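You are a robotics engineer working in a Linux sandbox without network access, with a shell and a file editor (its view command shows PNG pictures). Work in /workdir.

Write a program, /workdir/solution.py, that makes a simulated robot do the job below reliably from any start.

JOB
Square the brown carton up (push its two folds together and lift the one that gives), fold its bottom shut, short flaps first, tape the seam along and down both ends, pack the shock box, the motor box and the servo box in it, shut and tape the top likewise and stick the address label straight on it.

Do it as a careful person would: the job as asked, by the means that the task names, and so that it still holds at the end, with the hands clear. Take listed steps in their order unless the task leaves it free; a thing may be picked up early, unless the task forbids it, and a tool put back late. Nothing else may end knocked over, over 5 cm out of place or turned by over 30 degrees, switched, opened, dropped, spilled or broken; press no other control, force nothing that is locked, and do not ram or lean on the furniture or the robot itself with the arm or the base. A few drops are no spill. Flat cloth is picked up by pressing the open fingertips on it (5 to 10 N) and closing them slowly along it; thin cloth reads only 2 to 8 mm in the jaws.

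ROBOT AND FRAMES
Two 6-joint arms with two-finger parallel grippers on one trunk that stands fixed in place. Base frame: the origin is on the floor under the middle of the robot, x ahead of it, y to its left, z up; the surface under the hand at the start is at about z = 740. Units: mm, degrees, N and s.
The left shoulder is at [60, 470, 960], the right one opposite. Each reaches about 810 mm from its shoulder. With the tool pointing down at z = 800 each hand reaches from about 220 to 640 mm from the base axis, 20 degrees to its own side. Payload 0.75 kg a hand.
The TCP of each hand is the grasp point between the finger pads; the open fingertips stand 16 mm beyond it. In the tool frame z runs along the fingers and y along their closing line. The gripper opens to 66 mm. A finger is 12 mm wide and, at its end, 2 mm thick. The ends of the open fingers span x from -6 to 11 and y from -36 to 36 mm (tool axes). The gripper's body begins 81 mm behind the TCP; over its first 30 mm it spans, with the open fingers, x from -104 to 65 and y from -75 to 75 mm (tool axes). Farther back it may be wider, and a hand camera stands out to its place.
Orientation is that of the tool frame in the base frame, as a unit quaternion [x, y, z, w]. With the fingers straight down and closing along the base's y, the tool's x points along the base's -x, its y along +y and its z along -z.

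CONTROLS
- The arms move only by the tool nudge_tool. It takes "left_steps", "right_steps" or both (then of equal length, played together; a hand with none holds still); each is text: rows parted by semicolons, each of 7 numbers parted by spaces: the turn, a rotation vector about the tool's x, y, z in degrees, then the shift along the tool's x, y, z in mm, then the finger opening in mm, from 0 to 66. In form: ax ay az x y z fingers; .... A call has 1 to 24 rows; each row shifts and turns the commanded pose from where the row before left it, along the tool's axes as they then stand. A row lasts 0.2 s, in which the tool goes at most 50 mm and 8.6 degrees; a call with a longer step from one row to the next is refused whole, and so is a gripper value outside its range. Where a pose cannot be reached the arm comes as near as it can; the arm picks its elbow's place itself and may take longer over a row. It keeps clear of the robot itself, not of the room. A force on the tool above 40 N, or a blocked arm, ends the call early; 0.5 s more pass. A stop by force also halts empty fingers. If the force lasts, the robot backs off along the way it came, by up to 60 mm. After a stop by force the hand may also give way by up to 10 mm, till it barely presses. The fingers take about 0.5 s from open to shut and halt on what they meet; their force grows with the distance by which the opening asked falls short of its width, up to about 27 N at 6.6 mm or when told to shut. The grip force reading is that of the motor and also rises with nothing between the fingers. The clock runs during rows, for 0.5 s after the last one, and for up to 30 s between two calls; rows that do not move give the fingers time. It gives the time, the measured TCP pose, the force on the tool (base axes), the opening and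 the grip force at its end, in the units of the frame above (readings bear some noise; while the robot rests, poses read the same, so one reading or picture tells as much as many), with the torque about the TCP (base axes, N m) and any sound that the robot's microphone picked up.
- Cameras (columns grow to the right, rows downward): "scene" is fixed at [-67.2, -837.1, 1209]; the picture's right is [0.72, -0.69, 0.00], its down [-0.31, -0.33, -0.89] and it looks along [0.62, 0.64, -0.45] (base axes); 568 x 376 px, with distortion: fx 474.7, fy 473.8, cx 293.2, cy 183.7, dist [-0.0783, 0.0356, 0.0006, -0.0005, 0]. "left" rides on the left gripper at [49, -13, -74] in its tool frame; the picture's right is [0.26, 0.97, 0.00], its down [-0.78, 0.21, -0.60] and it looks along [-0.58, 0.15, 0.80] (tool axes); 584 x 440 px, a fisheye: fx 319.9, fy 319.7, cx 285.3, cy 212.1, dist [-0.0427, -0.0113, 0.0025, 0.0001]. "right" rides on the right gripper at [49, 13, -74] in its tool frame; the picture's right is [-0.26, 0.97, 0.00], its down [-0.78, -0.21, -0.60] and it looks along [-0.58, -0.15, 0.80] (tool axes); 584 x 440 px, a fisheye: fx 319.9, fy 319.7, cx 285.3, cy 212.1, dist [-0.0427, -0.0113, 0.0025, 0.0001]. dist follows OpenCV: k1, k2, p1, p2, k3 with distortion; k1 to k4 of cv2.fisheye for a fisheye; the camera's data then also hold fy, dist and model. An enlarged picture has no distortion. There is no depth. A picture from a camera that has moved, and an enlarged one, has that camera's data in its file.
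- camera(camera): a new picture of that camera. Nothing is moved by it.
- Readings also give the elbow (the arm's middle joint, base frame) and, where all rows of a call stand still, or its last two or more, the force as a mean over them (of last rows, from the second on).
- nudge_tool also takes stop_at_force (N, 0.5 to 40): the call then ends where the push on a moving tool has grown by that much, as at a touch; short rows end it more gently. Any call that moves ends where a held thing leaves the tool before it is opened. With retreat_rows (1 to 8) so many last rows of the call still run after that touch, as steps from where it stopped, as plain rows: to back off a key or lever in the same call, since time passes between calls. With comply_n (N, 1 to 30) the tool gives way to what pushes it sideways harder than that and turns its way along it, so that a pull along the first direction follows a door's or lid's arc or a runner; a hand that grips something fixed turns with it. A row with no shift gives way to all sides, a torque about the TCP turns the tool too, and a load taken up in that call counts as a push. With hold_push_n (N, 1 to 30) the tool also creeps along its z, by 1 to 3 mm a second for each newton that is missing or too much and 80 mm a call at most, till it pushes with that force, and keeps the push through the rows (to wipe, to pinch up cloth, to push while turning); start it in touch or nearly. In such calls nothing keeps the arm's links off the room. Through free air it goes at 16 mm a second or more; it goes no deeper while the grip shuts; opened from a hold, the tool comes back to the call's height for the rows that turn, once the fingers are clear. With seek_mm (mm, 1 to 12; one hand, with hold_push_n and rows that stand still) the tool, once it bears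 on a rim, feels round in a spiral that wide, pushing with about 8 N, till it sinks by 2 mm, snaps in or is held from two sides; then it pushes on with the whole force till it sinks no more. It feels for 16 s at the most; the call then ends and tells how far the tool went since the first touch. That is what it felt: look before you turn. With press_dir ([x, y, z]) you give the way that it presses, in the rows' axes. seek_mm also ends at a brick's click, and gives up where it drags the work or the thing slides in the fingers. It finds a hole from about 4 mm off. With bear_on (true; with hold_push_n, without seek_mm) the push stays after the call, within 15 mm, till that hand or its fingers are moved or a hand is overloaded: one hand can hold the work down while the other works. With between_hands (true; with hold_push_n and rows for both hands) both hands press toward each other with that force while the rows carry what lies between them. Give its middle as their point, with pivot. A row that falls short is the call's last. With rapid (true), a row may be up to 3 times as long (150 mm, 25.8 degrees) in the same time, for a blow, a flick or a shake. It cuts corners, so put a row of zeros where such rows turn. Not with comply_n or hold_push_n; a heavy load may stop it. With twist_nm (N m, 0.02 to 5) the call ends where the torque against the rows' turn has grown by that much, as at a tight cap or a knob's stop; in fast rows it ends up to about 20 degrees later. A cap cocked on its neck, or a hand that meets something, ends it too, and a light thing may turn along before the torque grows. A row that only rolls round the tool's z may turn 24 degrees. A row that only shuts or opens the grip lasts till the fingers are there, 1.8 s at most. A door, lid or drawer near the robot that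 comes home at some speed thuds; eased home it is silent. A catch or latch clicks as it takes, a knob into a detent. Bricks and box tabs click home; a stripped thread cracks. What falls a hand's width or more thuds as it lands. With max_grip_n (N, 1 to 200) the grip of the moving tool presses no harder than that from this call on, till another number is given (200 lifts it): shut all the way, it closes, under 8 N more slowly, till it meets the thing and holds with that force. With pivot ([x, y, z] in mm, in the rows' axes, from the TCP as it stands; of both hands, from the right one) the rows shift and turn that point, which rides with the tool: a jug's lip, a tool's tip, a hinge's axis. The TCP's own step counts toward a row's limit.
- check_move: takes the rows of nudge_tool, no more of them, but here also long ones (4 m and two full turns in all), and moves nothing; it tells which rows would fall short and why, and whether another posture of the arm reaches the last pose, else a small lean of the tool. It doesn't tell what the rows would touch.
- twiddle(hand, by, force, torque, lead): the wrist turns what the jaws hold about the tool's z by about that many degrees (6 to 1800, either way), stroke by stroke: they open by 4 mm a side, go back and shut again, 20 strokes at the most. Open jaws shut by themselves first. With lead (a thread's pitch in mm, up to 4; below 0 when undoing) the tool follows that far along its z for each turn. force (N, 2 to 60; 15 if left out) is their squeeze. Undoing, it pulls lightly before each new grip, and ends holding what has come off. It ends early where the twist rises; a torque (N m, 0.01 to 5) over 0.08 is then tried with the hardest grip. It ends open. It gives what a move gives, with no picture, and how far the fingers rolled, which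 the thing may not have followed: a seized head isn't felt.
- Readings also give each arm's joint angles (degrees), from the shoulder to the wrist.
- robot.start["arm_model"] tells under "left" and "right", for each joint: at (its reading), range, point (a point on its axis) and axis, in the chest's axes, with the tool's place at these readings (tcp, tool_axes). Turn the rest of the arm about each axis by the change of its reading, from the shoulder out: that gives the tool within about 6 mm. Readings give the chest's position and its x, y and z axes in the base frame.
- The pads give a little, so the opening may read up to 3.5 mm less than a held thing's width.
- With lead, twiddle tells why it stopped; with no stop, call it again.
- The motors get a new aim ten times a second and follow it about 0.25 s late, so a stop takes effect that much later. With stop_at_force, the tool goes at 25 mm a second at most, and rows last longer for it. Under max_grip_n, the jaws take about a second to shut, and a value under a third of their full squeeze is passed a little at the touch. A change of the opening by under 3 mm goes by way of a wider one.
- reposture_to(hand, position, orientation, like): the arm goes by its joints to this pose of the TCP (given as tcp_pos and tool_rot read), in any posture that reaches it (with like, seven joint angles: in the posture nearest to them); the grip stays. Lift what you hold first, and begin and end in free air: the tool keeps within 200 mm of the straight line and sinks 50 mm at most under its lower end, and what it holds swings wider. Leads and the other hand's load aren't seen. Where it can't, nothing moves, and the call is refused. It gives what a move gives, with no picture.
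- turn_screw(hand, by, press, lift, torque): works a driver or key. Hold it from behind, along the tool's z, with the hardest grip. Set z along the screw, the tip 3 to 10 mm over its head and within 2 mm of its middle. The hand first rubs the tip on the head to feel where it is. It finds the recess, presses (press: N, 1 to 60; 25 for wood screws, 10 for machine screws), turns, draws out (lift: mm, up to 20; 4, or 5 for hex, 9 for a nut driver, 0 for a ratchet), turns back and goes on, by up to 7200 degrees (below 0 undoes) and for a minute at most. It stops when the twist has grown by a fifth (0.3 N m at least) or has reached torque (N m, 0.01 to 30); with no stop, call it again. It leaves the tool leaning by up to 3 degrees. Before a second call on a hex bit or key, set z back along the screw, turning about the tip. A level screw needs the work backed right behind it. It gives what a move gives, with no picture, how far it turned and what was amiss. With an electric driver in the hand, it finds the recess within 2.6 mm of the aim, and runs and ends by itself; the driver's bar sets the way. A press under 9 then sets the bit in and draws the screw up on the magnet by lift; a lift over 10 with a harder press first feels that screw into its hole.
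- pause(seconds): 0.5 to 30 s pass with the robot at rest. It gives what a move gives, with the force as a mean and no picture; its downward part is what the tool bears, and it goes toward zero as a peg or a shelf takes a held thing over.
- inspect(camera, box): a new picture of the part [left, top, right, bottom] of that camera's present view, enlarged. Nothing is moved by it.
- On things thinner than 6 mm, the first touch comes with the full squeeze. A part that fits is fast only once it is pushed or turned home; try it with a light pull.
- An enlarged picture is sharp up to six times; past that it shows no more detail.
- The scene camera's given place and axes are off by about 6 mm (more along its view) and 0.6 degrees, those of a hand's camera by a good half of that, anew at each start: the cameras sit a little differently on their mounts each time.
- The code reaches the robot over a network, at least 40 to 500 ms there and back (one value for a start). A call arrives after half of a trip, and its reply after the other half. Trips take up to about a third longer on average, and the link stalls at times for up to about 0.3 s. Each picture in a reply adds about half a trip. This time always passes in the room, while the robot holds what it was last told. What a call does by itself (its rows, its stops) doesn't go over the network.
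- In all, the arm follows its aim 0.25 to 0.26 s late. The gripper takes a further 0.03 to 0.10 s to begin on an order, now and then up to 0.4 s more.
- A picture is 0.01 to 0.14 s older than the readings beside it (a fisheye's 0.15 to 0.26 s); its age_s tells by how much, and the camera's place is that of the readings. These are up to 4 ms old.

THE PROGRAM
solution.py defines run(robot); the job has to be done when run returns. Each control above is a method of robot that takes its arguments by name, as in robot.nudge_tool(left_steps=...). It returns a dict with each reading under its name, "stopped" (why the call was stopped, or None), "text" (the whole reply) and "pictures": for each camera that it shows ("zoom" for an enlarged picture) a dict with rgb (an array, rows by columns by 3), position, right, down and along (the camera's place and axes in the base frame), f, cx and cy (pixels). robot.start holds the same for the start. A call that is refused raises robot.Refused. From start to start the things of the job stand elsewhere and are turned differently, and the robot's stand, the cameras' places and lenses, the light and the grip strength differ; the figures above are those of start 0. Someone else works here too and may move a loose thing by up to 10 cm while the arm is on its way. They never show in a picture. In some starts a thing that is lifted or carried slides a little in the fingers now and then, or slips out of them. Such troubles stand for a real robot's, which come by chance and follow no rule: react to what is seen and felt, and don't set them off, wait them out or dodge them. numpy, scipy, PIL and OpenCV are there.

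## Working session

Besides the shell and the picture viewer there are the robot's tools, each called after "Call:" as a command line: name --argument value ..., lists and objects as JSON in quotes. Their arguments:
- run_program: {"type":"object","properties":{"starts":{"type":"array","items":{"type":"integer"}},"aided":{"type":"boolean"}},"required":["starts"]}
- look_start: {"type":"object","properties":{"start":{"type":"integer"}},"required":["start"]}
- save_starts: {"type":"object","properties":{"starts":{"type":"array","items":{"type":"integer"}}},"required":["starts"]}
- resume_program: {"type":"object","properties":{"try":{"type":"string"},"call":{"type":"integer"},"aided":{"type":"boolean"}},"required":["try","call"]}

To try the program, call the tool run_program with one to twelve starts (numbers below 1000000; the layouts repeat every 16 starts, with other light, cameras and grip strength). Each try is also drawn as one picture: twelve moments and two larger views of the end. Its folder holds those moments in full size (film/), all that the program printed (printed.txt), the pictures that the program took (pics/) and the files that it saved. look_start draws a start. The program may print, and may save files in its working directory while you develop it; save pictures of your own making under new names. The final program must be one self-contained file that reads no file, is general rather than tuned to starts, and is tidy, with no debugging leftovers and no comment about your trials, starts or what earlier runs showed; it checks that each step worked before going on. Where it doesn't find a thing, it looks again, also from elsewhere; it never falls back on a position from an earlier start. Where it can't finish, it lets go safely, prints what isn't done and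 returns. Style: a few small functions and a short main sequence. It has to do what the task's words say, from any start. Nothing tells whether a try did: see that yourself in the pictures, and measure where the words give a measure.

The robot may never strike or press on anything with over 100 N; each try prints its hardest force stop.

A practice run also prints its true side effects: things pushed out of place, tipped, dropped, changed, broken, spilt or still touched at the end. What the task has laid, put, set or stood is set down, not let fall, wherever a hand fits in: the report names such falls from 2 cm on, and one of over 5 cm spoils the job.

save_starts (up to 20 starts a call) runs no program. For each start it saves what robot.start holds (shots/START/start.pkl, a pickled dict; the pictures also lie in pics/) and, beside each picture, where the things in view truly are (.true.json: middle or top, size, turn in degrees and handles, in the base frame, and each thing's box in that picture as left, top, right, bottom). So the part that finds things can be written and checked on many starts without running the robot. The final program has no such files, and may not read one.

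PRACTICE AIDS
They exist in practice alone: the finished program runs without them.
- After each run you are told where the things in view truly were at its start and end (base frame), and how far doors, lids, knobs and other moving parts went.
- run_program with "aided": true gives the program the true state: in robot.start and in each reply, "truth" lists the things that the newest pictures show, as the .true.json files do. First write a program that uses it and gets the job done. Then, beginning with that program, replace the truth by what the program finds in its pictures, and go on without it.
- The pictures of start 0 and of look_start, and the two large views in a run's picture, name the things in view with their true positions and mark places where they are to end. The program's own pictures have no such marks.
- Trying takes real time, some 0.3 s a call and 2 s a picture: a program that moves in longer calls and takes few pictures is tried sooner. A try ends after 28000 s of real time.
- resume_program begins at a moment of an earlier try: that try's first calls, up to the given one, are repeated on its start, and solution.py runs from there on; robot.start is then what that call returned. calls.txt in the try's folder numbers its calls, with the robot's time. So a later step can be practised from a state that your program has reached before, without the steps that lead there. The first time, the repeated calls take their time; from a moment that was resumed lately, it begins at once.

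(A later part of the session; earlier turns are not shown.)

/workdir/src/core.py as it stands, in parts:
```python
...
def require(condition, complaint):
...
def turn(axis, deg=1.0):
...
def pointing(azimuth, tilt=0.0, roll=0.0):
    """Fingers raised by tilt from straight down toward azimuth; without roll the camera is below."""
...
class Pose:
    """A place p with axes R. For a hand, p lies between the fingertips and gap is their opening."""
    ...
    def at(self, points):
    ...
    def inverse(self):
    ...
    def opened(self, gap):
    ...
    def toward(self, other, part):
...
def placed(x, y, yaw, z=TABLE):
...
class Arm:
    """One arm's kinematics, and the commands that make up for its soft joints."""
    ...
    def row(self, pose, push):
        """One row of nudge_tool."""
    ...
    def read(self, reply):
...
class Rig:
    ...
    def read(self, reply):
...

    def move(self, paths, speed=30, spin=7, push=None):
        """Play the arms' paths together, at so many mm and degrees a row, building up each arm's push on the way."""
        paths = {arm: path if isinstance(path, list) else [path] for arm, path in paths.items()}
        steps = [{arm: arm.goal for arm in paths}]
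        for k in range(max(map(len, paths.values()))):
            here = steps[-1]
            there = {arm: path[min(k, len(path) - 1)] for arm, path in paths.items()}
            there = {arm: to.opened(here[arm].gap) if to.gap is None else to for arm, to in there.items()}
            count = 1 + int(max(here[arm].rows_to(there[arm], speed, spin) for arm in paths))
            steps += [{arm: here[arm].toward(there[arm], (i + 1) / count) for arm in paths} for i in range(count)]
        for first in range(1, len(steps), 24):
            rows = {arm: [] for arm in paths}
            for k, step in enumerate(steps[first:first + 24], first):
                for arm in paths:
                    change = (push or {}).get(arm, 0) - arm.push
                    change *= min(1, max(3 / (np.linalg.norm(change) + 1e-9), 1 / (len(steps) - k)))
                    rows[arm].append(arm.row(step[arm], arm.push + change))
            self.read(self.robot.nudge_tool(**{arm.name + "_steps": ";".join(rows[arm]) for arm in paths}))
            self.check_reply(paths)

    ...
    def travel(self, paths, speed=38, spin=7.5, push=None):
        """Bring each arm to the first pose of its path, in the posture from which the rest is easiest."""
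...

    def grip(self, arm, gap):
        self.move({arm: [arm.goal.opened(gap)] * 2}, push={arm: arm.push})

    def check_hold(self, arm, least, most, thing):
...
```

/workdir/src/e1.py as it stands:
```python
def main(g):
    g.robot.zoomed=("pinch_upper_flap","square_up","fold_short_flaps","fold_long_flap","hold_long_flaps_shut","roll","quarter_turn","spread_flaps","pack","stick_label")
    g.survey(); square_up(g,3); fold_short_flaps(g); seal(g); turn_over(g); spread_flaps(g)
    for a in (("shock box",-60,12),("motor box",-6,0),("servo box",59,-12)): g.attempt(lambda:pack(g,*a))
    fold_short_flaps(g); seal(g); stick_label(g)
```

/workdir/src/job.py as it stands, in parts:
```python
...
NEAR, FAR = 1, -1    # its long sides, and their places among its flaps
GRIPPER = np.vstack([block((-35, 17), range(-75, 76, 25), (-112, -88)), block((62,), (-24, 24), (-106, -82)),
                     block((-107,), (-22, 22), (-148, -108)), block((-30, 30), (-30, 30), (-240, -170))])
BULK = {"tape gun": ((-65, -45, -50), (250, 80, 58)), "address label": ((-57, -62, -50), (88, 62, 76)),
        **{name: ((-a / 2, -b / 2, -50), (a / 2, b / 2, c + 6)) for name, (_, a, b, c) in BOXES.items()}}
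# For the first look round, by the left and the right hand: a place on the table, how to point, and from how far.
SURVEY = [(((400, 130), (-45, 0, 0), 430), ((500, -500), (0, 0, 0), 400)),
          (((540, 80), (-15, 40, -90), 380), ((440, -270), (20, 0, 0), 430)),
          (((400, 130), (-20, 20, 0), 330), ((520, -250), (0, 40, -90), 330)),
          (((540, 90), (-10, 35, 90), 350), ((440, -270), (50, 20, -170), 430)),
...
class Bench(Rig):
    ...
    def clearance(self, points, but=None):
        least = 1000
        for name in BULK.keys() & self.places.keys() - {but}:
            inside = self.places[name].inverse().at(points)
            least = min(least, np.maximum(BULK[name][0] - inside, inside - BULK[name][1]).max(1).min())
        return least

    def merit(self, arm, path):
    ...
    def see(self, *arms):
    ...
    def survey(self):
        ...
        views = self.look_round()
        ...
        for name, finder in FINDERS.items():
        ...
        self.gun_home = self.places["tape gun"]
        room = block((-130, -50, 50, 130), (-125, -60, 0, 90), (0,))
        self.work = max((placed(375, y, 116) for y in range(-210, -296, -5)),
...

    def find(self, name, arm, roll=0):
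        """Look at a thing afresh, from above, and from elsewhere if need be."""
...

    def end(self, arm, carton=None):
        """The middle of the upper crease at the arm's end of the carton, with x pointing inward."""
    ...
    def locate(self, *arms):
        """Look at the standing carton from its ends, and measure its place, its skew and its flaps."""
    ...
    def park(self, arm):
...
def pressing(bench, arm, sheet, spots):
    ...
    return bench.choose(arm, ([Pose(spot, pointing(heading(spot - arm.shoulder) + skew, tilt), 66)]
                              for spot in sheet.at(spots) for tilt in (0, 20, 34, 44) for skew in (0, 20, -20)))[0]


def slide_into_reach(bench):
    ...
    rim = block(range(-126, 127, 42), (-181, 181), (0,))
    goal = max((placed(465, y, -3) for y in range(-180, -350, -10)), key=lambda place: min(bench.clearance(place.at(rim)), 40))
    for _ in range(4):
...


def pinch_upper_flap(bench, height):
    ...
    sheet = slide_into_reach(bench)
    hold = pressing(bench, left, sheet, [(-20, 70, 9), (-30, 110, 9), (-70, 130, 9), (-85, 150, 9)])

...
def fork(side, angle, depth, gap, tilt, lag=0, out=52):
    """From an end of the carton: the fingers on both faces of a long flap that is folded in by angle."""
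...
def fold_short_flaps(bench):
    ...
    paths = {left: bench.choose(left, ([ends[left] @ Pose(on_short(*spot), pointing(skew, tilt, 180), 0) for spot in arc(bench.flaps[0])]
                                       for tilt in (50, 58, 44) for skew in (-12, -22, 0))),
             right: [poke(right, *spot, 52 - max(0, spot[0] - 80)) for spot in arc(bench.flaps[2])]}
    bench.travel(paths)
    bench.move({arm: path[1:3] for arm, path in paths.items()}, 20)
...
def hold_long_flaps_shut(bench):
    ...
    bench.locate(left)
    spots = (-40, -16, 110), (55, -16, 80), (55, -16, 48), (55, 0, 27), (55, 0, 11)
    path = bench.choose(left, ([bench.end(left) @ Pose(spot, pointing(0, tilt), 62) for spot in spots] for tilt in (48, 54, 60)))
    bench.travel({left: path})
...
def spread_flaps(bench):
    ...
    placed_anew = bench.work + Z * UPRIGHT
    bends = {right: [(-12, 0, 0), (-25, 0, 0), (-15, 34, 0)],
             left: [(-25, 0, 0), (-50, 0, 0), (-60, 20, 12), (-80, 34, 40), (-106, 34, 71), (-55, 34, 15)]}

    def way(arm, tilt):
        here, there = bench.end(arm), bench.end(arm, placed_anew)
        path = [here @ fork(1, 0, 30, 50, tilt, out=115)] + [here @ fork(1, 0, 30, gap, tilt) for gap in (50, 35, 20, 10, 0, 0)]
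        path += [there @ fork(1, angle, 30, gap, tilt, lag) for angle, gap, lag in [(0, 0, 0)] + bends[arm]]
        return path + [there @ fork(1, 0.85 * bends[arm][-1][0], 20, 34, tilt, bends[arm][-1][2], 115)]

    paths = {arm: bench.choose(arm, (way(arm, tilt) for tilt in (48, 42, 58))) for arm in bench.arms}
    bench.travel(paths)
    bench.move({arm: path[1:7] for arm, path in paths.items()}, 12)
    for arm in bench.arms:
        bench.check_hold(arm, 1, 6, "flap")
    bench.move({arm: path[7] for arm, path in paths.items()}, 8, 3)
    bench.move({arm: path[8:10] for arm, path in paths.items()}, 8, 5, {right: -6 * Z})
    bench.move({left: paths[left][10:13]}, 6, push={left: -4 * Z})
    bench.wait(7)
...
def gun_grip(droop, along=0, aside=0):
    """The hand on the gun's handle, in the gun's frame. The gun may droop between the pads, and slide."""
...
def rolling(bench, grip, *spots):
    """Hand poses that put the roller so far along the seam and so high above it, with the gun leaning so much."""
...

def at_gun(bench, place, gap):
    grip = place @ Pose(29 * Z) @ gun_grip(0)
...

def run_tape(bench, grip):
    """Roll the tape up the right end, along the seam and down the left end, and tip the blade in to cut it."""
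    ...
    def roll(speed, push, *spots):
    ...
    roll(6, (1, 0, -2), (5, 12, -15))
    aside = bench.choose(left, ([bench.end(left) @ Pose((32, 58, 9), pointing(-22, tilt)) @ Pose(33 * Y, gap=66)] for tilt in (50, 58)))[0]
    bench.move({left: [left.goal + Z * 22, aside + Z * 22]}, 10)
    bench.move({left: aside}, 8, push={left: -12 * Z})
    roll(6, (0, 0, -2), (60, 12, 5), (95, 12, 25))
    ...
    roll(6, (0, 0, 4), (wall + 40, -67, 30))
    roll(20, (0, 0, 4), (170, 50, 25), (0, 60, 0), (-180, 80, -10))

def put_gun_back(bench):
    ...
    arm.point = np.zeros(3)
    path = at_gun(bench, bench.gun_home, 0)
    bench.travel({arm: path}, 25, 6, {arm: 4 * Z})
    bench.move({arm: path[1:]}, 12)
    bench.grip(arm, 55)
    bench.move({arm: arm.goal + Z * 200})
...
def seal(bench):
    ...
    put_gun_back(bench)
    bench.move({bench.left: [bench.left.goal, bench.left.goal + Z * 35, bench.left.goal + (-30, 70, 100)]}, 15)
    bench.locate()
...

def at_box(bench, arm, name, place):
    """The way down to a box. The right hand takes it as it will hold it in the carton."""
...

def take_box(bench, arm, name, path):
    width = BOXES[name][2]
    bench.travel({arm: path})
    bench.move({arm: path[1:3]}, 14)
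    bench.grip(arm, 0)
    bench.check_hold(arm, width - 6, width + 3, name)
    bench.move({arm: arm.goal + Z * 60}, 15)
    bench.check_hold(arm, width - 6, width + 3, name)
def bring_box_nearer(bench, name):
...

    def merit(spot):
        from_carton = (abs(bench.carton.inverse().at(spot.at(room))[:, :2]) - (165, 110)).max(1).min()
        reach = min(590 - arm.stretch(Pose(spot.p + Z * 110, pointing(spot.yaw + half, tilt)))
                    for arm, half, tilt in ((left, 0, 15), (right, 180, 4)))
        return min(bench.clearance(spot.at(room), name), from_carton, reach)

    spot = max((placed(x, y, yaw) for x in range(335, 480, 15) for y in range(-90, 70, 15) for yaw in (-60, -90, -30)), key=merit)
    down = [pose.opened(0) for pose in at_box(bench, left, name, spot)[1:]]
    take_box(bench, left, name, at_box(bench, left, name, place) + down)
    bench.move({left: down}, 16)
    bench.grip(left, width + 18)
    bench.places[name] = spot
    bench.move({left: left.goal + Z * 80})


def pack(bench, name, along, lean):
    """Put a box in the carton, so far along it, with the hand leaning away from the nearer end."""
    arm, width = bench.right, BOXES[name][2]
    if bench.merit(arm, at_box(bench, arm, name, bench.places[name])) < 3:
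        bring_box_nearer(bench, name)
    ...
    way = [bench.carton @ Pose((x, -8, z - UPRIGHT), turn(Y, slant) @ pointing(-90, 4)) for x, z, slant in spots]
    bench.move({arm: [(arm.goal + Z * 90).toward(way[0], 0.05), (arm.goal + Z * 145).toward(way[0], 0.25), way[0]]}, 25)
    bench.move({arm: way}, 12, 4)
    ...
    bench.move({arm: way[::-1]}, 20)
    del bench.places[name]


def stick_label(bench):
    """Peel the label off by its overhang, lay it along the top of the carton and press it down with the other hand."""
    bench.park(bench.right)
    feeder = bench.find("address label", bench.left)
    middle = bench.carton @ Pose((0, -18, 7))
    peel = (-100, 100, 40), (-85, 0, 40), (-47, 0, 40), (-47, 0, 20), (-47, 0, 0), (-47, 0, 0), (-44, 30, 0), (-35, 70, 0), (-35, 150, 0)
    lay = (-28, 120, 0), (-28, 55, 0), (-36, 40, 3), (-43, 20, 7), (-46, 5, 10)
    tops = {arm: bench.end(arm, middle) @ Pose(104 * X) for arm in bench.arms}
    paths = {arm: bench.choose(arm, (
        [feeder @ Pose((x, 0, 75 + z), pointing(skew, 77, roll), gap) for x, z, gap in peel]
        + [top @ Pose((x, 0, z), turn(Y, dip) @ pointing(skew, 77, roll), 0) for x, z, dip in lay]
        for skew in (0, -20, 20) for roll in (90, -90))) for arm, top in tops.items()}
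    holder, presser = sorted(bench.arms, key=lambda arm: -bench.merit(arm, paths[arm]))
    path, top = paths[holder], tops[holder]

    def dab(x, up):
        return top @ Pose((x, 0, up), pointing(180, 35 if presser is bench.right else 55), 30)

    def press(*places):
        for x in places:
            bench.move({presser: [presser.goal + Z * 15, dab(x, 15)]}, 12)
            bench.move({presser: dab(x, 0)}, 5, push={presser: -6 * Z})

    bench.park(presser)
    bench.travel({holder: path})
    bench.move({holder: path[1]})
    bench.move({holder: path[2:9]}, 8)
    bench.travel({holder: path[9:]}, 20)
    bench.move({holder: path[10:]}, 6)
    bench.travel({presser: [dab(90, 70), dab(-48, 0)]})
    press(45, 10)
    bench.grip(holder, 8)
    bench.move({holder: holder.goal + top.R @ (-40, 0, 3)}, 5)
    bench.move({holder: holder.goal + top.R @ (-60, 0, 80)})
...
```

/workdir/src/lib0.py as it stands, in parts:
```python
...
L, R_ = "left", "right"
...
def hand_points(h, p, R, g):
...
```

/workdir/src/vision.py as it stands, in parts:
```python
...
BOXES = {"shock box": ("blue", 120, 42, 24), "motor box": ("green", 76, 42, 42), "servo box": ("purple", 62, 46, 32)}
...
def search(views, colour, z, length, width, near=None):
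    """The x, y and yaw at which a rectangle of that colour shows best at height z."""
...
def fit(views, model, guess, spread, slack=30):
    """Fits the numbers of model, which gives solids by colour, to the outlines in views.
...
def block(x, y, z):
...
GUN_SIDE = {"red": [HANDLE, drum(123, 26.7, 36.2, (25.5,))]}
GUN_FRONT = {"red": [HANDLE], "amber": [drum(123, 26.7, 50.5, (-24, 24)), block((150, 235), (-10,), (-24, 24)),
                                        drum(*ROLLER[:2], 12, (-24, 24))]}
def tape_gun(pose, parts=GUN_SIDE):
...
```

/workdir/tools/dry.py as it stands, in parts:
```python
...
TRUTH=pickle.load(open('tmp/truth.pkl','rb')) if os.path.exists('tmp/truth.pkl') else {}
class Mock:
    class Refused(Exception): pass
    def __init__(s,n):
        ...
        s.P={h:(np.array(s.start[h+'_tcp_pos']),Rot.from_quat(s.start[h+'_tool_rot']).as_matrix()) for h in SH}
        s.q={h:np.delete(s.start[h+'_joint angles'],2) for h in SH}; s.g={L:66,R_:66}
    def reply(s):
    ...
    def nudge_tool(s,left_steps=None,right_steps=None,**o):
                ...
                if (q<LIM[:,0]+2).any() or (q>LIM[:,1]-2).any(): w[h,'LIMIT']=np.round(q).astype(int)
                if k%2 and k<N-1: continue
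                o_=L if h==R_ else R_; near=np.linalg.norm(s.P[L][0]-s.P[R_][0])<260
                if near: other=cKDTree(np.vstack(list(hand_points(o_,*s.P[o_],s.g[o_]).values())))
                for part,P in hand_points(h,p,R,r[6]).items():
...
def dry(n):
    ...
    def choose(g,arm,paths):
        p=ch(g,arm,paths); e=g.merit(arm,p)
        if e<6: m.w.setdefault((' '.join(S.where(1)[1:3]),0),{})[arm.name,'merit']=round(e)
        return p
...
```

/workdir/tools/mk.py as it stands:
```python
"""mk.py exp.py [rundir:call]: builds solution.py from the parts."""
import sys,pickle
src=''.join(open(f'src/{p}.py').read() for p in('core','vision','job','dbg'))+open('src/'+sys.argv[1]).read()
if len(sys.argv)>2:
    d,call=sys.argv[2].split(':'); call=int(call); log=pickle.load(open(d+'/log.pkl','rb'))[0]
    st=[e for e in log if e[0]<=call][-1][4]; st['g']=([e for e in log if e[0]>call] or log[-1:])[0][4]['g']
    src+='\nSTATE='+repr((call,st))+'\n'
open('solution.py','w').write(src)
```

```bash
cd /workdir && cat > tools/ed.py <<'E'
def edit(f,*pairs):
    s=open(f).read()
    for a,b in zip(pairs[::2],pairs[1::2]):
        if isinstance(a,tuple):
            i=s.index(a[0]); j=s.index(a[1],i) if a[1] else len(s); s=s[:i]+b+s[j:]
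        else:
            assert s.count(a)==1,(s.count(a),a); s=s.replace(a,b)
    open(f,'w').write(s)
E
cat > tmp/p.py <<'E'
exec(open('tools/ed.py').read())
edit('src/core.py',
'def move(self, paths, speed=30, spin=7, push=None):','def move(self, paths, speed=30, spin=7, push=None, **options):',
'for arm in paths}))\n            self.check','for arm in paths}, **options))\n            self.check',
'''    def grip(self, arm, gap):
        self.move({arm: [arm.goal.opened(gap)] * 2}, push={arm: arm.push})''','''    def grip(self, arm, gap, **options):
        self.move({arm: [arm.goal.opened(gap)] * 2}, push={arm: arm.push}, **options)''')
edit('src/job.py',
('GRIPPER = ','# For the first'),'''GRIPPER = np.vstack([block((-35, 17), range(-75, 76, 25), (-112, -88)), block((62,), (-24, 24), (-106, -82)),
                     block((-107,), (-22, 22), (-148, -108)), block((-30, 30), (-30, 30), (-240, -170, -65))])
# The room that things take, as the opposite corners of blocks.
BULK = {"tape gun": [((-65, -12, -50), (65, 12, 45)), ((72, -24, -50), (174, 78, 57)), ((160, -45, -50), (250, 15, 54))],
        "address label": [((-57, -40, -50), (0, 40, 76)), ((-34, -60, -50), (86, 60, 76))],
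        "open carton": [((-160, -75, -150), (160, 75, 55)), ((-108, -143, -150), (108, 90, 60))],
        **{name: [((-a / 2, -b / 2, -50), (a / 2, b / 2, c + 6))] for name, (_, a, b, c) in BOXES.items()}}
''',
'''            least = min(least, np.maximum(BULK[name][0] - inside, inside - BULK[name][1]).max(1).min())''',
'''            least = min(least, *(np.maximum(low - inside, inside - high).max(1).min() for low, high in BULK[name]))''',
('        room = block((-130','    def find('),'''        label, boxes = self.places["address label"].p, min(self.places[name].p[1] for name in BOXES)
        self.work = placed(np.clip(label[0] - 145, 345, 375), np.clip(min(label[1] - 190, boxes - 280), -278, -195), 116)

''',
'''for tilt in (0, 20, 34, 44) for skew in (0, 20, -20)))[0]''','''for tilt in (0, 20, 32, 41) for skew in (0, 20, -20)))[0]''',
'''placed(465, y, -3) for y in range(-180, -350, -10)), key=lambda place: min(bench.clearance(place.at(rim)), 40))''','''placed(460, y, -3) for y in range(-180, -340, -10)), key=lambda place: min(bench.clearance(place.at(rim)), 30))''',
'[(-20, 70, 9), (-30, 110, 9), (-70, 130, 9), (-85, 150, 9)]','[(-20, 70, 9), (-70, 80, 9), (-70, 110, 9), (-90, 130, 9), (-100, 155, 9)]',
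'for tilt in (50, 58, 44) for skew in (-12, -22, 0)','for tilt in (50, 58, 66) for skew in (-12, -22)',
'for spot in spots] for tilt in (48, 54, 60)))','for spot in spots] for tilt in (48, 54, 60, 65)))',
'spots = (-40, -16, 110), (55, -16, 80), (55, -16, 48), (55, 0, 27), (55, 0, 11)','spots = (-40, -16, 100), (35, -16, 75), (48, -16, 48), (50, 0, 27), (50, 0, 11)',
'''    bends = {right: [(-12, 0, 0), (-25, 0, 0), (-15, 34, 0)],
             left: [''','''    bends = {left: [(-12, 0, 0), (-25, 0, 0), (-15, 34, 0)],
             right: [''',
('    def way(arm, tilt):','    bench.travel(paths)'),'''    def way(arm, tilt):
        here, there = bench.end(arm), bench.end(arm, placed_anew)
        path = [here @ fork(-1, 0, 20, 50, tilt, out=115)] + [here @ fork(-1, 0, 30, gap, tilt) for gap in (50, 35, 20, 10, 0, 0)]
        path += [there @ fork(-1, angle, 30, gap, tilt, lag) for angle, gap, lag in [(0, 0, 0)] + bends[arm]]
        return path + [there @ fork(-1, 0.85 * bends[arm][-1][0], 20, 34, tilt, bends[arm][-1][2], 115)]

    paths = {arm: bench.choose(arm, (way(arm, tilt) for tilt in (48, 42, 58, 66))) for arm in bench.arms}
''',
'''8, 5, {right: -6 * Z})
    bench.move({left: paths[left][10:13]}, 6, push={left: -4 * Z})''','''8, 5, {left: -6 * Z})
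    bench.move({right: paths[right][10:13]}, 6, push={right: -4 * Z})''',
'''    for arm in bench.arms:
        bench.move({arm: paths[arm][-2:]}, 12)''','''    for arm in (right, left):
        bench.move({arm: paths[arm][-2:]}, 12)''',
('def at_gun(','def run_tape'),'''def raising_gun(bench, place, droop):
    """The hand's way as it raises the gun's handle, from flat on the table to droop, and then lifts the gun."""
    head, grip = place.at((240, 0, 0)), place @ Pose(29 * Z) @ gun_grip(0)
    spots = [head + turn(place.R @ Y, angle) @ (grip.p - head) for angle in np.linspace(0, droop, 5)]
    spots.append(grip.p + Z * 250)
    return bench.choose(bench.right, ([Pose(grip.p + turn(Z, skew) @ (spot - grip.p), turn(Z, skew) @ grip.R) for spot in spots]
                                      for skew in (0, 7, -7)))


def take_gun(bench):
    """Pick the gun up, hang it before the carton's right end and measure how it sits in the hand."""
    left, right = bench.arms
    path = raising_gun(bench, bench.find("tape gun", right, 180), 36)
    bench.travel({right: [path[0].opened(55) + Z * 150] + path})
    bench.move({right: path[0]}, 15)
    bench.grip(right, 0, max_grip_n=12)
    bench.check_hold(right, 12, 26, "tape gun")
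    bench.move({right: path[:5]}, 10)
    bench.grip(right, 0, max_grip_n=200)
    bench.move({right: path[5]}, 14, push={right: 4 * Z})
    numbers = (40, 0, 0)
    for arm, parts in ((right, GUN_SIDE), (left, GUN_FRONT)):
        path = rolling(bench, gun_grip(*numbers), (-155, 50, -12), (-140, -60, -12), (0, 12, -15), (136, 12, 50), (117, -72, 55))
        bench.travel({right: path}, 25, 6, {right: 4 * Z})
        numbers, quality = fit(bench.see(arm), lambda n: tape_gun(right.pose @ gun_grip(*n).inverse(), parts), numbers, (15, 8, 5), 100)
        require(quality > 0.1, "the tape gun hangs askew")
    bench.check_hold(right, 12, 26, "tape gun")
    return gun_grip(*numbers)


''',
'''    aside = bench.choose(left, ([bench.end(left) @ Pose((32, 58, 9), pointing(-22, tilt)) @ Pose(33 * Y, gap=66)] for tilt in (50, 58)))[0]
    bench.move({left: [left.goal + Z * 22, aside + Z * 22]}, 10)
    bench.move({left: aside}, 8''','''    aside = bench.choose(left, ([bench.end(left) @ Pose((26, 58, up), pointing(skew, tilt)) @ Pose(33 * Y, gap=66) for up in (31, 9)]
                                for skew in (-22, -12) for tilt in (50, 58, 65)))
    bench.move({left: [left.goal + Z * 22, aside[0]]}, 10)
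    bench.move({left: aside[1]}, 8''',
'roll(20, (0, 0, 4), (170, 50, 25), (0, 60, 0), (-180, 80, -10))','roll(20, (0, 0, 4), (160, 45, 25), (0, 60, 0), (-180, 80, -10))',
('    path = at_gun(bench, bench.gun_home','    bench.grip(arm, 55)'),'''    path = raising_gun(bench, bench.gun_home, 45)[::-1]
    bench.travel({arm: path}, 25, 6, {arm: 4 * Z})
    bench.move({arm: path[1:]}, 10)
''',
'bench.left.goal + Z * 35, bench.left.goal + (-30, 70, 100)]','bench.left.goal + (-5, 12, 30), bench.left.goal + (-30, 70, 100)]',
('def at_box(','def take_box'),'''def at_box(bench, arm, name, place, tilts=(4, 10, 16)):
    """The way down to a box, with the fingers across it."""
    place = place @ Pose(R=turn(Z, 180 * (place.R[:, 0] @ (place.p - arm.shoulder) < 0)))
    return bench.choose(arm, ([place @ Pose((8 * (arm is bench.right), 0, 15), pointing(0, tilt)) @ Pose(-up * Z, gap=BOXES[name][2] + 18)
                               for up in (90, 0)] for tilt in tilts))


''',
'bench.move({arm: path[1:3]}, 14)','bench.move({arm: path[1]}, 14)',
'bench.move({arm: arm.goal + Z * 60}, 15)','bench.move({arm: arm.goal @ Pose(-60 * Z)}, 15)',
('    def merit(spot):','def pack('),'''    def merit(spot):
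        return min(bench.clearance(spot.at(room), name), bench.merit(right, at_box(bench, right, name, spot)))

    spots = [placed(x, y, yaw) for y in range(-50, 90, 20) for x in range(330, 480, 20) for yaw in (-60, -90, -30)]
    spots = [spot for spot in spots if bench.clearance(spot.at(room), name) > 0 and np.hypot(*(spot.p - right.shoulder)[:2]) < 635]
    require(spots, f"there is no room to hand the {name} over")
    spot = max(spots, key=merit)
    path = bench.choose(left, (at_box(bench, left, name, place, [tilt]) + at_box(bench, left, name, spot, [tilt]) for tilt in (12, 20, 28)))
    take_box(bench, left, name, path)
    bench.move({left: [path[3] @ Pose(-up * Z) for up in (60, 0)]}, 16)
    bench.grip(left, width + 18)
    bench.places[name] = spot
    bench.move({left: path[2]})


''',
'''    if bench.merit(arm, at_box(bench, arm, name, bench.places[name])) < 3:''','''    bench.places["open carton"] = bench.carton
    if bench.merit(arm, at_box(bench, arm, name, bench.places[name])) < 5:''',
'''    bench.move({arm: [(arm.goal + Z * 90).toward(way[0], 0.05), (arm.goal + Z * 145).toward(way[0], 0.25), way[0]]}, 25)''',
'''    bench.move({arm: [arm.goal @ Pose(-80 * Z), (arm.goal @ Pose(-145 * Z)).toward(way[0], 0.2), way[0]]}, 25)''',
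'del bench.places[name]','del bench.places[name], bench.places["open carton"]',
('def stick_label(',None),'''def stick_label(bench):
    """The left hand peels the label off by its overhang and lays it along the carton; the right presses it down."""
    left, right = bench.arms
    bench.park(right)
    feeder, top = bench.find("address label", left), bench.end(left) @ Pose((100, 18, 7))
    peel = (-100, 100, 40), (-85, 0, 40), (-47, 0, 40), (-47, 0, 20), (-47, 0, 0), (-47, 0, 0), (-44, 30, 0), (-35, 70, 0), (-35, 150, 0)
    lay = (-28, 120, 0), (-28, 55, 0), (-36, 40, 3), (-43, 20, 7), (-46, 5, 10)
    path = bench.choose(left, ([feeder @ Pose((x, 0, 75 + z), pointing(skew, 77, roll), gap) for x, z, gap in peel]
                               + [top @ Pose((x, 0, z), turn(Y, dip) @ pointing(skew, 77, roll), 0) for x, z, dip in lay]
                               for skew in (0, -20, 20, -32) for roll in (90, -90)))

    def dab(x, up):
        return top @ Pose((x, 0, up), pointing(180, 35), 30)

    def press(*places):
        for x in places:
            bench.move({right: [right.goal + Z * 15, dab(x, 15)]}, 12)
            bench.move({right: dab(x, 0)}, 5, push={right: -6 * Z})

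    bench.travel({left: path})
    bench.move({left: path[1]})
    bench.move({left: path[2:9]}, 8)
    bench.travel({left: path[9:]}, 20)
    bench.move({left: path[10:]}, 6)
    bench.travel({right: [dab(90, 70), dab(-48, 0)]})
    press(45, 10)
    bench.grip(left, 8)
    bench.move({left: left.goal + top.R @ (-40, 0, 3)}, 5)
    bench.move({left: left.goal + top.R @ (-60, 0, 80)})
    press(-20, -48)
    bench.move({right: [right.goal + Z * 20, dab(40, 120)]}, 15)
    bench.locate()
''')
edit('tools/dry.py',
"                if k%2 and k<N-1: continue\n","                G=GOALS[h].pop(0); p,R=s.A[h]=(G.at(-S.Arm.TIP),G.R)\n                if k%2 and k<N-1: continue\n",
"hand_points(o_,*s.P[o_]","hand_points(o_,*s.A[o_]",
"; s.g={L:66,R_:66}","; s.g={L:66,R_:66}; s.A=dict(s.P)",
"class Mock:","GOALS={L:[],R_:[]}; row=S.Arm.row\nS.Arm.row=lambda a,p,f:(GOALS[a.name].append(p),row(a,p,f))[1]\nclass Mock:",
"        if e<6: m.w","        if e<4 and not re.search('merit|genexpr',sys._getframe(2).f_code.co_name) and sys._getframe(1).f_code.co_name!='at_box': m.w")
E
python3 tmp/p.py; python3 tools/mk.py e1.py; time GAM=40 python3 tools/dry.py | cut -c1-300
```

```text
0:W-257,1144s,470  1:W-205,1121s,457  2:W-195,1134s,465  3:W-278,1085s,444  4:W-195,570s,234 FAILED Traceback (most recent call last):
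  File "/workdir/solution.py", line 1186, in run
    try: main(g)
         ~~~~^^^
  File "/workdir/solution.py", line 1194, in main
    for a in (("shock box",-60,12),("motor box",-6,0),("servo box",59,-12)): g.attempt(lambda:pack(g,*a))
                                                                             ~~~~~~~~~^^^^^^^^^^^^^^^^^^^
  File "/workdir/solution.py", line 680, in attempt
    return step()
  File "/workdir/solution.py", line 1194, in <lambda>
    for a in (("shock box",-60,12),("motor box",-6,0),("servo box",59,-12)): g.attempt(lambda:pack(g,*a))
                                                                                              ~~~~^^^^^^
  File "/workdir/solution.py", line 1081, in pack
    bring_box_nearer(bench, name)
    ~~~~~~~~~~~~~~~~^^^^^^^^^^^^^
  File "/workdir/solution.py", line 1067, in bring_box_nearer
    spot = max(spots, key=merit)
ValueError: max() iterable argument is empty 5:W-262,1120s,457  6:W-195,1140s,466  7:W-220,1139s,466  8:W-195,1138s,465  9:W-195,1141s,466  10:W-195,1137s,466  11:W-270,1088s,445  12:W-261,1120s,459  13:W-253,1122s,459  14:W-202,1137s,466  15:W-278,1091s,446  
travel:286 look_round:612 survey:619 None | L/JUMP=[ 54 2 123 35 2 -59]@all; R/wrist/leaflet=5:-20; R/rail/leaflet=5:8;
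quarter_tur:1021 turn_over:1030 911 | L/rail/platform=0:-2 1:1; R/finger/gun=5:-2;
quarter_tur:1022 turn_over:1030 911 | L/rail/platform=0:-2 1:1; R/finger/gun=5:-2;
quarter_tur:1023 turn_over:1030 911 | L/rail/platform=0:3 1:2; R/finger/gun=-2@8,9,11,14;
quarter_tur:1021 turn_over:1031 911 | L/rail/platform=0:-10 1:-9; L/motor/platform=0:-1; L/wrist/platform=-7@0,5,11,12; R/finger/gun=12:-1 15:-1;
quarter_tur:1022 turn_over:1031 911 | L/rail/platform=0:-8 1:-7; L/motor/platform=0:1; L/wrist/platform=-7@0,5,11,12; R/finger/gun=12:-1 15:0;
quarter_tur:1023 turn_over:1031 911 | L/rail/platform=0:-3 1:-1; L/motor/platform=0:4; L/wrist/platform=-3@0,5,11,12; R/finger/gun=12:-1 13:-2;
spread_flaps:892 0 | R/merit=-18@all;
spread_flap:899 841 | R/LIMIT=[ 7 68 38 49 113 93]@0,13; R/wrist/leaflet=0:6; R/STRETCH=606@1,2,3,4,5,6,7,8,9,10,11,12,13,14,15;
spread_flap:902 841 | R/LIMIT=[ 7 71 22 56 123 107]@0,13; R/STRETCH=606@all;
travel:286 locate:654 spread_flap:904 841 | R/STRETCH=605@all; R/finger/carton=-2@1,2,5,10,12,13; R/wrist/leaflet=1:3 2:-23; R/LIMIT=[ -3 55 32 51 125 95]@3,5,11,13,14,15; R/rail/carton=12:4; R/cam/carton=12:-2 13:0;
pack:1091 841 | R/rail/carton=0:-5 11:-5 14:-5; R/cam/carton=0:-3 11:-3 14:-3; R/wrist/leaflet=-23@9,11,12,14; R/rail/leaflet=9:4 14:5;
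travel:286 locate:654 hold_long_f:851 841 | R/finger/carton=-50@0,1,2,3,5,6,8,10,11; R/cam/carton=-2@5,8,10,11; R/rail/carton=0@5,8,10,11; R/motor/carton=5:0 10:0;
travel:286 locate:654 hold_long_f:862 841 | R/finger/carton=-50@0,1,2,5,10,12,13,15; R/rail/carton=12:5 15:5; R/rail/hand=12:8; R/finger/hand=12:-2 15:0;
stick_label:1115 841 | L/wrist/platform=0:7;
travel:286 locate:654 hold_long_f:851 911 | R/finger/carton=-51@1,3,4,6,7,8,9,11,14; R/cam/carton=-2@8,9,11,14; R/housing/carton=8:1 11:2; R/rail/carton=8:5 11:6;
travel:286 locate:654 hold_long_f:862 911 | R/finger/carton=-48@1,3,5,6,8,10,13; R/finger/hand=13:-2; R/rail/carton=13:6;
spread_flap:898 841 | R/LIMIT=[ 14 71 21 51 127 116]@1,3,4,5,7,9,11,12,13,14,15; R/STRETCH=606@1,2,3,4,5,6,7,8,9,10,11,12,14,15;
travel:286 park:666 bring_box_n:1057 841 | R/wrist/leaflet=1:5 2:-23 6:-1; R/finger/carton=-50@1,2,5,6,8,9,10,14; R/rail/leaflet=2:-1; R/cam/carton=6:6 9:-9 14:-9; R/rail/carton=9:-11 14:-11;
travel:286 find:636 bring_box_n:1058 841 | L/JUMP=[ 46 3 105 -70 3 -62]@1;
travel:286 locate:654 pack:1082 841 | R/finger/carton=-50@1,2,3,6,7,8,9,11,12,13,14,15; R/rail/carton=-11@1,2,6,15; R/cam/carton=-9@1,2,6,15; R/wrist/leaflet=-24@6,7,11,12,13,15; R/rail/leaflet=6:-1 11:-1 12:1; R/finger/motor=7:-1 10:-18; R/finger/servo=7:-13;
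travel:286 locate:654 fold_short_:788 841 | R/finger/carton=-50@1,2,3,9,12,14,15; R/rail/carton=-10@1,2,9,12; R/cam/carton=-8@1,2,9,12;
travel:286 locate:654 fold_short_:819 841 | R/finger/carton=-50@1,2,3,6,7,8,9,11,14; R/rail/carton=-10@1,2,9,14; R/cam/carton=9:-8 14:-8; L/rail/hand=12:-4 13:-3 15:-3; L/cam/hand=12:-4 13:-3 15:-1; L/housing/hand=12:-2 15:-4; L/neck/hand=12:-3 15:0; L/motor/hand=12:-4 13:-2 15:-1; L/wrist/hand=12:-
travel:286 fold_long_f:835 hold_long_f:852 841 | R/finger/carton=-47@1,2,3,5,6,9,10,11,14; R/cam/carton=5:-2 10:-2; R/rail/carton=10:-1; R/motor/carton=10:4;
travel:286 find:636 take_gun:932 841 | R/finger/carton=-48@1,2,5,8,10,11,13,15; R/rail/carton=13:6;
travel:286 locate:654 stick_label:1126 841 | R/finger/carton=2@1,2,3,6,7; R/finger/gun=9:2;
travel:286 locate:654 square_up:769 911 | R/rail/carton=-50@3,4,5,6,7,8,9,10,11,12,13,14,15; R/cam/carton=-32@4,5,7,8,9,10,11,13,14; R/housing/carton=-38@4,5,7,8,9,10,11,12,13,14,15; R/neck/carton=-12@4,7,8,9,10,11,13; R/motor/carton=-18@4,5,7,8,9,10,11,13,14; R/finger/carton=-77@4,5,7,8,9,10,11,12,
travel:286 locate:654 fold_short_:819 911 | R/finger/carton=-51@3,4,5,6,7,10,13; R/cam/carton=-2@3,4,6,7,13; R/housing/carton=3:3 6:3 13:-2; R/rail/carton=3:5 6:5 13:-12; L/finger/hand=13:1; R/housing/hand=13:-1; R/motor/carton=13:-2; R/neck/carton=13:-2;
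travel:286 fold_long_f:835 hold_long_f:852 911 | R/finger/carton=-44@3,4,6,7,8,9,11,12,14,15; R/cam/carton=-2@8,9,11,14; R/housing/carton=8:4 11:4;
travel:286 find:636 take_gun:932 911 | R/finger/carton=-48@3,4,6,8,11,13;
quarter_tur:1026 turn_over:1030 911 | L/JUMP=[67 31 84 17 7 -8]@3,15;
quarter_tur:1026 turn_over:1031 911 | L/JUMP=[ 69 31 84 -23 8 27]@3,5,11,12,15;
travel:286 locate:654 turn_over:1033 841 | R/finger/carton=-2@3,4,5,6,7,8,9,10,11,14; R/housing/gun=3:5;
travel:286 locate:654 spread_flap:881 841 | R/finger/carton=-2@3,6,9,12,13,14,15; R/rail/carton=9:-1 14:4 15:4; R/cam/carton=-2@9,12,13,14,15;
travel:286 find:636 pack:1084 841 | R/finger/carton=-50@3,5,6,7,9,10,11,12,13,14,15; R/wrist/leaflet=-23@3,5,7,10,13,15; R/rail/carton=-11@3,7,12,13; R/cam/carton=-9@3,5,7,12,13; R/finger/motor=5:6 10:-18; R/finger/servo=5:-6 8:-3; R/rail/leaflet=7:6 13:5 15:4;
travel:286 take_box:1045 pack:1084 841 | R/wrist/leaflet=3:-20 5:-20 10:-23; R/rail/leaflet=3:4 5:4; R/rail/carton=7:-11; R/cam/carton=7:-9; R/finger/carton=7:-50 10:-2 13:-2; R/finger/servo=8:-3;
travel:286 fold_short_:804 841 | R/finger/carton=-50@3,6,12,13,15; R/rail/carton=-10@3,6,13,15; R/cam/carton=-8@3,6,13,15;
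travel:286 fold_long_f:835 hold_long_f:849 841 | R/finger/carton=-47@3,6,7,9,14;
travel:286 fold_short_:804 911 | R/finger/carton=-55@4,5,7,8,9,10,11,12,13,14,15; R/rail/carton=-46@5,8,9,10,11,12,13,14,15; R/cam/carton=-32@5,8,9,10,11,12,13,14,15; R/motor/carton=-8@5,8,9,10,11,12,13,14,15; R/neck/carton=-3@5,9,10,12,13,14,15; R/housing/carton=-31@5,9,10,12,13,14,15;
travel:286 fold_long_f:835 hold_long_f:849 911 | R/finger/carton=4:2 5:-27 10:-21; R/cam/carton=5:6;
travel:286 take_gun:933 seal:997 911 | R/finger/carton=-18@4,7,9,11;
travel:286 spread_flap:876 841 | R/finger/carton=-2@4,5,7,8,9,10,11,12,13,14,15;
travel:286 spread_flap:893 841 | R/finger/carton=-2@4,6,7,9,12,13,14,15; R/cam/carton=12:-2 13:-1 15:-2; R/rail/carton=12:4 13:4 15:4; L/JUMP=[ 65 28 77 -24 0 -158]@13;
pinch_upper:727 square_up:747 None | L/finger/motor=5:2 15:-16; L/cam/motor=11:1;
pinch_upper:728 square_up:747 None | L/finger/motor=5:2 15:-16; L/cam/motor=11:1;
pinch_upper:739 square_up:747 None | L/finger/motor=5:2 15:-16; L/cam/motor=11:1;
travel:286 locate:654 fold_short_:788 911 | R/rail/carton=-13@5,8,9,10,11,12,13,14,15; R/motor/carton=5:-1 9:-1 10:-2; R/finger/carton=-42@5,8,9,10,11,12,13,14,15; R/cam/carton=8:-2 9:0 10:-2; R/housing/carton=-11@9,10,12,14,15; R/neck/carton=9:4 10:2;
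take_box:1049 pack:1084 841 | R/cam/carton=5:-1; R/wrist/leaflet=8:-16;
pack:1087 841 | R/rail/carton=5:-5 10:-5; R/cam/carton=5:-3 10:-3; R/wrist/leaflet=8:-24;
fold_short_:806 841 | R/finger/hand=-4@5,8,10,11; L/cam/hand=5:2 8:-4 11:0; L/finger/hand=-4@5,7,8,10; R/rail/hand=7:-3 10:-3 11:-4; L/rail/hand=8:2 10:-3 11:3; R/cam/hand=10:-3 11:-4; R/housing/hand=10:-4; R/neck/hand=10:-4; R/motor/hand=10:-4 11:1; R/wrist/hand=10:-3; R/forearm/hand=10:2; L/housin
fold_short_:807 841 | L/cam/hand=-4@5,7,8,10,11; L/finger/hand=7:-4 8:-1; R/rail/hand=-5@7,8,10,11; R/rail/carton=7:-4; R/cam/carton=7:-2; R/motor/hand=-5@7,8,10,11; R/cam/hand=-4@7,8,10,11; R/finger/hand=-4@7,8,10,11; L/rail/hand=7:0 8:-3 10:-2; L/motor/hand=-4@7,8,10,11; L/wrist/hand=8:-3 10:-4 11
fold_short_:808 841 | R/finger/hand=-4@5,7,8,11; R/rail/hand=-4@5,7,8,11; R/cam/hand=8:-4 11:-1; R/motor/hand=8:-1 11:-5; R/wrist/hand=8:-4 11:-4; R/forearm/hand=8:-2 11:-2; R/housing/hand=11:-3; R/neck/hand=11:-3;
fold_short_:810 841 | R/rail/hand=-4@5,8,10,11; R/finger/hand=-4@5,8,9,10,11,14; R/cam/hand=5:4 8:-3 11:-2; R/motor/hand=8:-2 11:-2; R/wrist/hand=8:-3 11:-2; R/forearm/hand=8:-2; R/housing/hand=8:-1 11:2; R/neck/hand=8:-1 11:-3;
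fold_short_:811 841 | L/rail/hand=-5@5,8,9,10,11,14; L/cam/hand=-4@5,8,9,10,11,14; L/finger/hand=5:-4 9:-1 10:-4; L/motor/hand=-5@8,9,10,11,14; L/wrist/hand=-4@8,9,11,14; L/forearm/hand=8:-4 11:-3 14:-4; L/housing/hand=8:-2; L/neck/hand=8:-4 11:1 14:3;
fold_short_:812 841 | R/rail/carton=5:-4 10:6; R/cam/carton=5:-2 10:7; R/finger/hand=8:-2 9:-3 14:-4; R/rail/hand=9:0 10:6 14:-1; R/housing/hand=9:0 14:-2; R/cam/hand=14:-3; R/neck/hand=14:-3; R/motor/hand=14:-1;
travel:286 take_gun:943 seal:997 841 | R/finger/carton=-1@5,8,9,10,11,12,13,14,15;
press:1111 stick_label:1124 841 | R/finger/gun=5:3;
press:1112 stick_label:1124 841 | R/finger/gun=5:3 8:3;
raising_gun:925 take_gun:932 0 | R/merit=6:3 9:3;
raising_gun:925 put_gun_back:987 0 | R/merit=6:3 9:3;
travel:286 locate:654 seal:1000 911 | R/finger/gun=6:2;
travel:286 take_gun:933 seal:997 841 | R/finger/carton=-18@6,8,9,11;
travel:286 locate:654 seal:1000 841 | R/finger/gun=6:2;
travel:286 quarter_tur:1020 turn_over:1030 911 | R/finger/gun=7:-2 10:-2;
travel:286 stick_label:1119 841 | R/finger/gun=7:3;
fold_short_:805 911 | R/rail/carton=8:-12 11:-6 13:-35; R/cam/carton=8:-29 13:-10; R/motor/carton=8:0 13:-8; R/housing/carton=-27@12,13,14,15; R/neck/carton=13:-2;
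fold_short_:806 911 | R/rail/carton=8:-6 13:-44; L/finger/hand=-4@8,9,12,15; R/rail/hand=-1@8,9,12,14,15; R/finger/hand=-4@8,9,12,15; L/rail/hand=9:-1; L/cam/hand=9:3 12:8; L/housing/hand=9:5; R/cam/hand=9:0; R/housing/carton=-31@12,13,14,15; R/cam/carton=13:-17; R/neck/carton=13:-5 14:8; R/motor/ca
fold_short_:807 911 | L/rail/hand=-3@8,9,10,12,15; L/cam/hand=-3@8,9,12,15; L/finger/hand=-4@8,9,12,15; R/rail/hand=-5@8,9,12,15; R/finger/hand=-4@8,9,12,15; R/rail/carton=-44@8,9,13,14; R/housing/hand=8:4 10:6 12:7; L/housing/hand=9:0 12:8; R/cam/hand=9:1 12:-3 15:4; R/cam/carton=9:-14 13:-17 14:-8
travel:286 take_gun:943 seal:997 911 | R/finger/carton=0@8,9,11,13,14;
pack:1088 841 | R/rail/leaflet=8:4; R/wrist/leaflet=8:-20 9:-24 14:-19; R/rail/carton=8:-5; R/cam/carton=8:-3 11:-1;
fold_short_:816 841 | R/rail/carton=8:-4 11:-4; R/cam/carton=8:-2 11:-2; L/rail/hand=-5@9,12,14,15; L/cam/hand=-4@9,12,14,15; L/housing/hand=9:-3 12:-1 14:5; L/neck/hand=-5@9,12,14,15; L/motor/hand=-4@9,12,14,15; L/wrist/hand=-4@9,12,14,15; L/forearm/hand=9:-1 12:-4 14:-4; R/rail/hand=-4@9,12,14,15;
stick_label:1125 841 | R/finger/gun=8:3;
fold_short_:808 911 | R/rail/carton=-28@9,12,14,15; R/rail/hand=-4@9,12,13,15; R/cam/carton=9:-23 14:-19 15:2; R/neck/hand=12:8; R/motor/hand=12:-2 13:-1; R/finger/hand=12:-4 13:-2 15:-4; R/motor/carton=12:4 14:-10 15:0; R/housing/carton=13:-1 14:-3 15:0; R/housing/hand=13:3; R/neck/carton=14:3;
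fold_short_:810 911 | R/rail/carton=-22@9,12,14,15; R/rail/hand=-3@9,12,13,14,15; R/cam/carton=-20@9,12,14,15; R/cam/hand=9:-2 13:5; R/motor/hand=9:-2 13:-3; R/finger/hand=-4@9,12,13,14,15; R/motor/carton=12:-1 14:-8 15:-2; R/housing/carton=13:5 14:-3; R/housing/hand=13:-1; R/neck/hand=13:6; R/neck/
fold_short_:811 911 | L/rail/hand=-4@9,12,13,14; L/housing/hand=9:-1 13:2; L/neck/hand=9:5 13:3; L/motor/hand=9:-3 13:-4; L/finger/hand=9:-4 13:-4 14:2; L/cam/hand=9:-1 13:-3 14:3; L/wrist/hand=13:1;
fold_short_:812 911 | R/rail/carton=-26@9,12,14,15; R/rail/hand=9:6 12:7 13:-3; R/housing/hand=9:-1 13:6; R/neck/hand=9:2 13:5; R/motor/hand=9:7 13:0; R/finger/hand=9:-1 12:6 13:-3; R/cam/carton=12:-29 15:-23; R/motor/carton=12:-8 15:-9; R/housing/carton=14:0; R/neck/carton=15:7;
fold_short_:813 911 | R/rail/carton=-16@9,12,13,14,15; R/rail/hand=12:0 13:-3; R/cam/carton=12:-18 13:-17 15:-10; R/motor/carton=12:-1 15:0; R/finger/hand=12:4 13:-3; R/housing/hand=13:-1; R/neck/hand=13:4; R/motor/hand=13:0; R/housing/carton=15:4;
pack:1090 841 | R/wrist/leaflet=9:-15 14:-17;
fold_short_:813 841 | R/rail/hand=9:-4 10:6 14:-3; R/cam/hand=9:-5 14:-4; R/housing/hand=9:-4 14:-4; R/neck/hand=9:-3 14:-3; R/motor/hand=9:-5 14:-4; R/finger/hand=9:-4 12:4 14:-4; R/wrist/hand=9:-4 14:-3; R/forearm/hand=9:0 14:-1; R/rail/carton=10:-4; R/cam/carton=10:-2;
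take_box:1046 pack:1084 841 | R/wrist/leaflet=10:-20; R/rail/leaflet=10:4;
take_box:1047 pack:1084 841 | R/rail/leaflet=10:-1; R/wrist/leaflet=10:-23;
press:1111 stick_label:1120 841 | R/finger/gun=10:3;
press:1112 stick_label:1120 841 | R/finger/gun=10:3;
hold_long_f:857 seal:996 911 | L/finger/hand=12:-4 15:-3;
hold_long_f:858 seal:996 911 | L/finger/hand=12:-3 15:-4;
hold_long_f:859 seal:996 911 | R/rail/hand=12:-1 13:5 15:4; R/cam/hand=12:-1 15:3; R/finger/hand=12:-2 13:-4 15:-2;
fold_long_f:836 hold_long_f:849 seal:996 841 | R/rail/carton=12:-4 15:-4; R/cam/carton=12:-2 15:-2;
fold_long_f:838 hold_long_f:849 seal:996 841 | R/rail/carton=12:-4 15:-4; R/cam/carton=12:-2 15:-2;
hold_long_f:857 seal:996 841 | L/finger/hand=12:4 15:-2;
hold_long_f:858 seal:996 841 | L/finger/hand=12:-2 15:-2; L/housing/hand=12:8 15:0;
hold_long_f:859 seal:996 841 | R/finger/hand=12:-2 15:1; R/rail/hand=12:6 15:3;
hold_long_f:860 seal:996 841 | L/finger/hand=12:-1 15:1;
fold_short_:816 911 | L/rail/hand=13:2; L/finger/hand=13:-2; R/rail/carton=13:-7; R/rail/hand=13:-1; R/cam/carton=13:-24; R/finger/hand=13:0;
hold_long_f:860 seal:996 911 | L/finger/hand=13:-3;
quarter_tur:1024 turn_over:1031 911 | R/finger/gun=13:-2;
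fold_long_f:839 hold_long_f:849 seal:996 841 | R/rail/carton=13:-4; R/cam/carton=13:-2;
quarter_tur:1024 turn_over:1030 911 | R/finger/gun=14:-1;
quarter_tur:1025 turn_over:1030 911 | R/finger/gun=14:0;
travel:286 park:666 pack:1083 841 | L/JUMP=[ 33 -8 112 -63 4 -61]@14;
stick_label:1102 0 | L/merit=15:1;
stick_label:1116 841 | L/LIMIT=[ 56 68 51 71 -37 33]@15;
real	1m43.346s
user	3m19.772s
sys	0m0.219s
```

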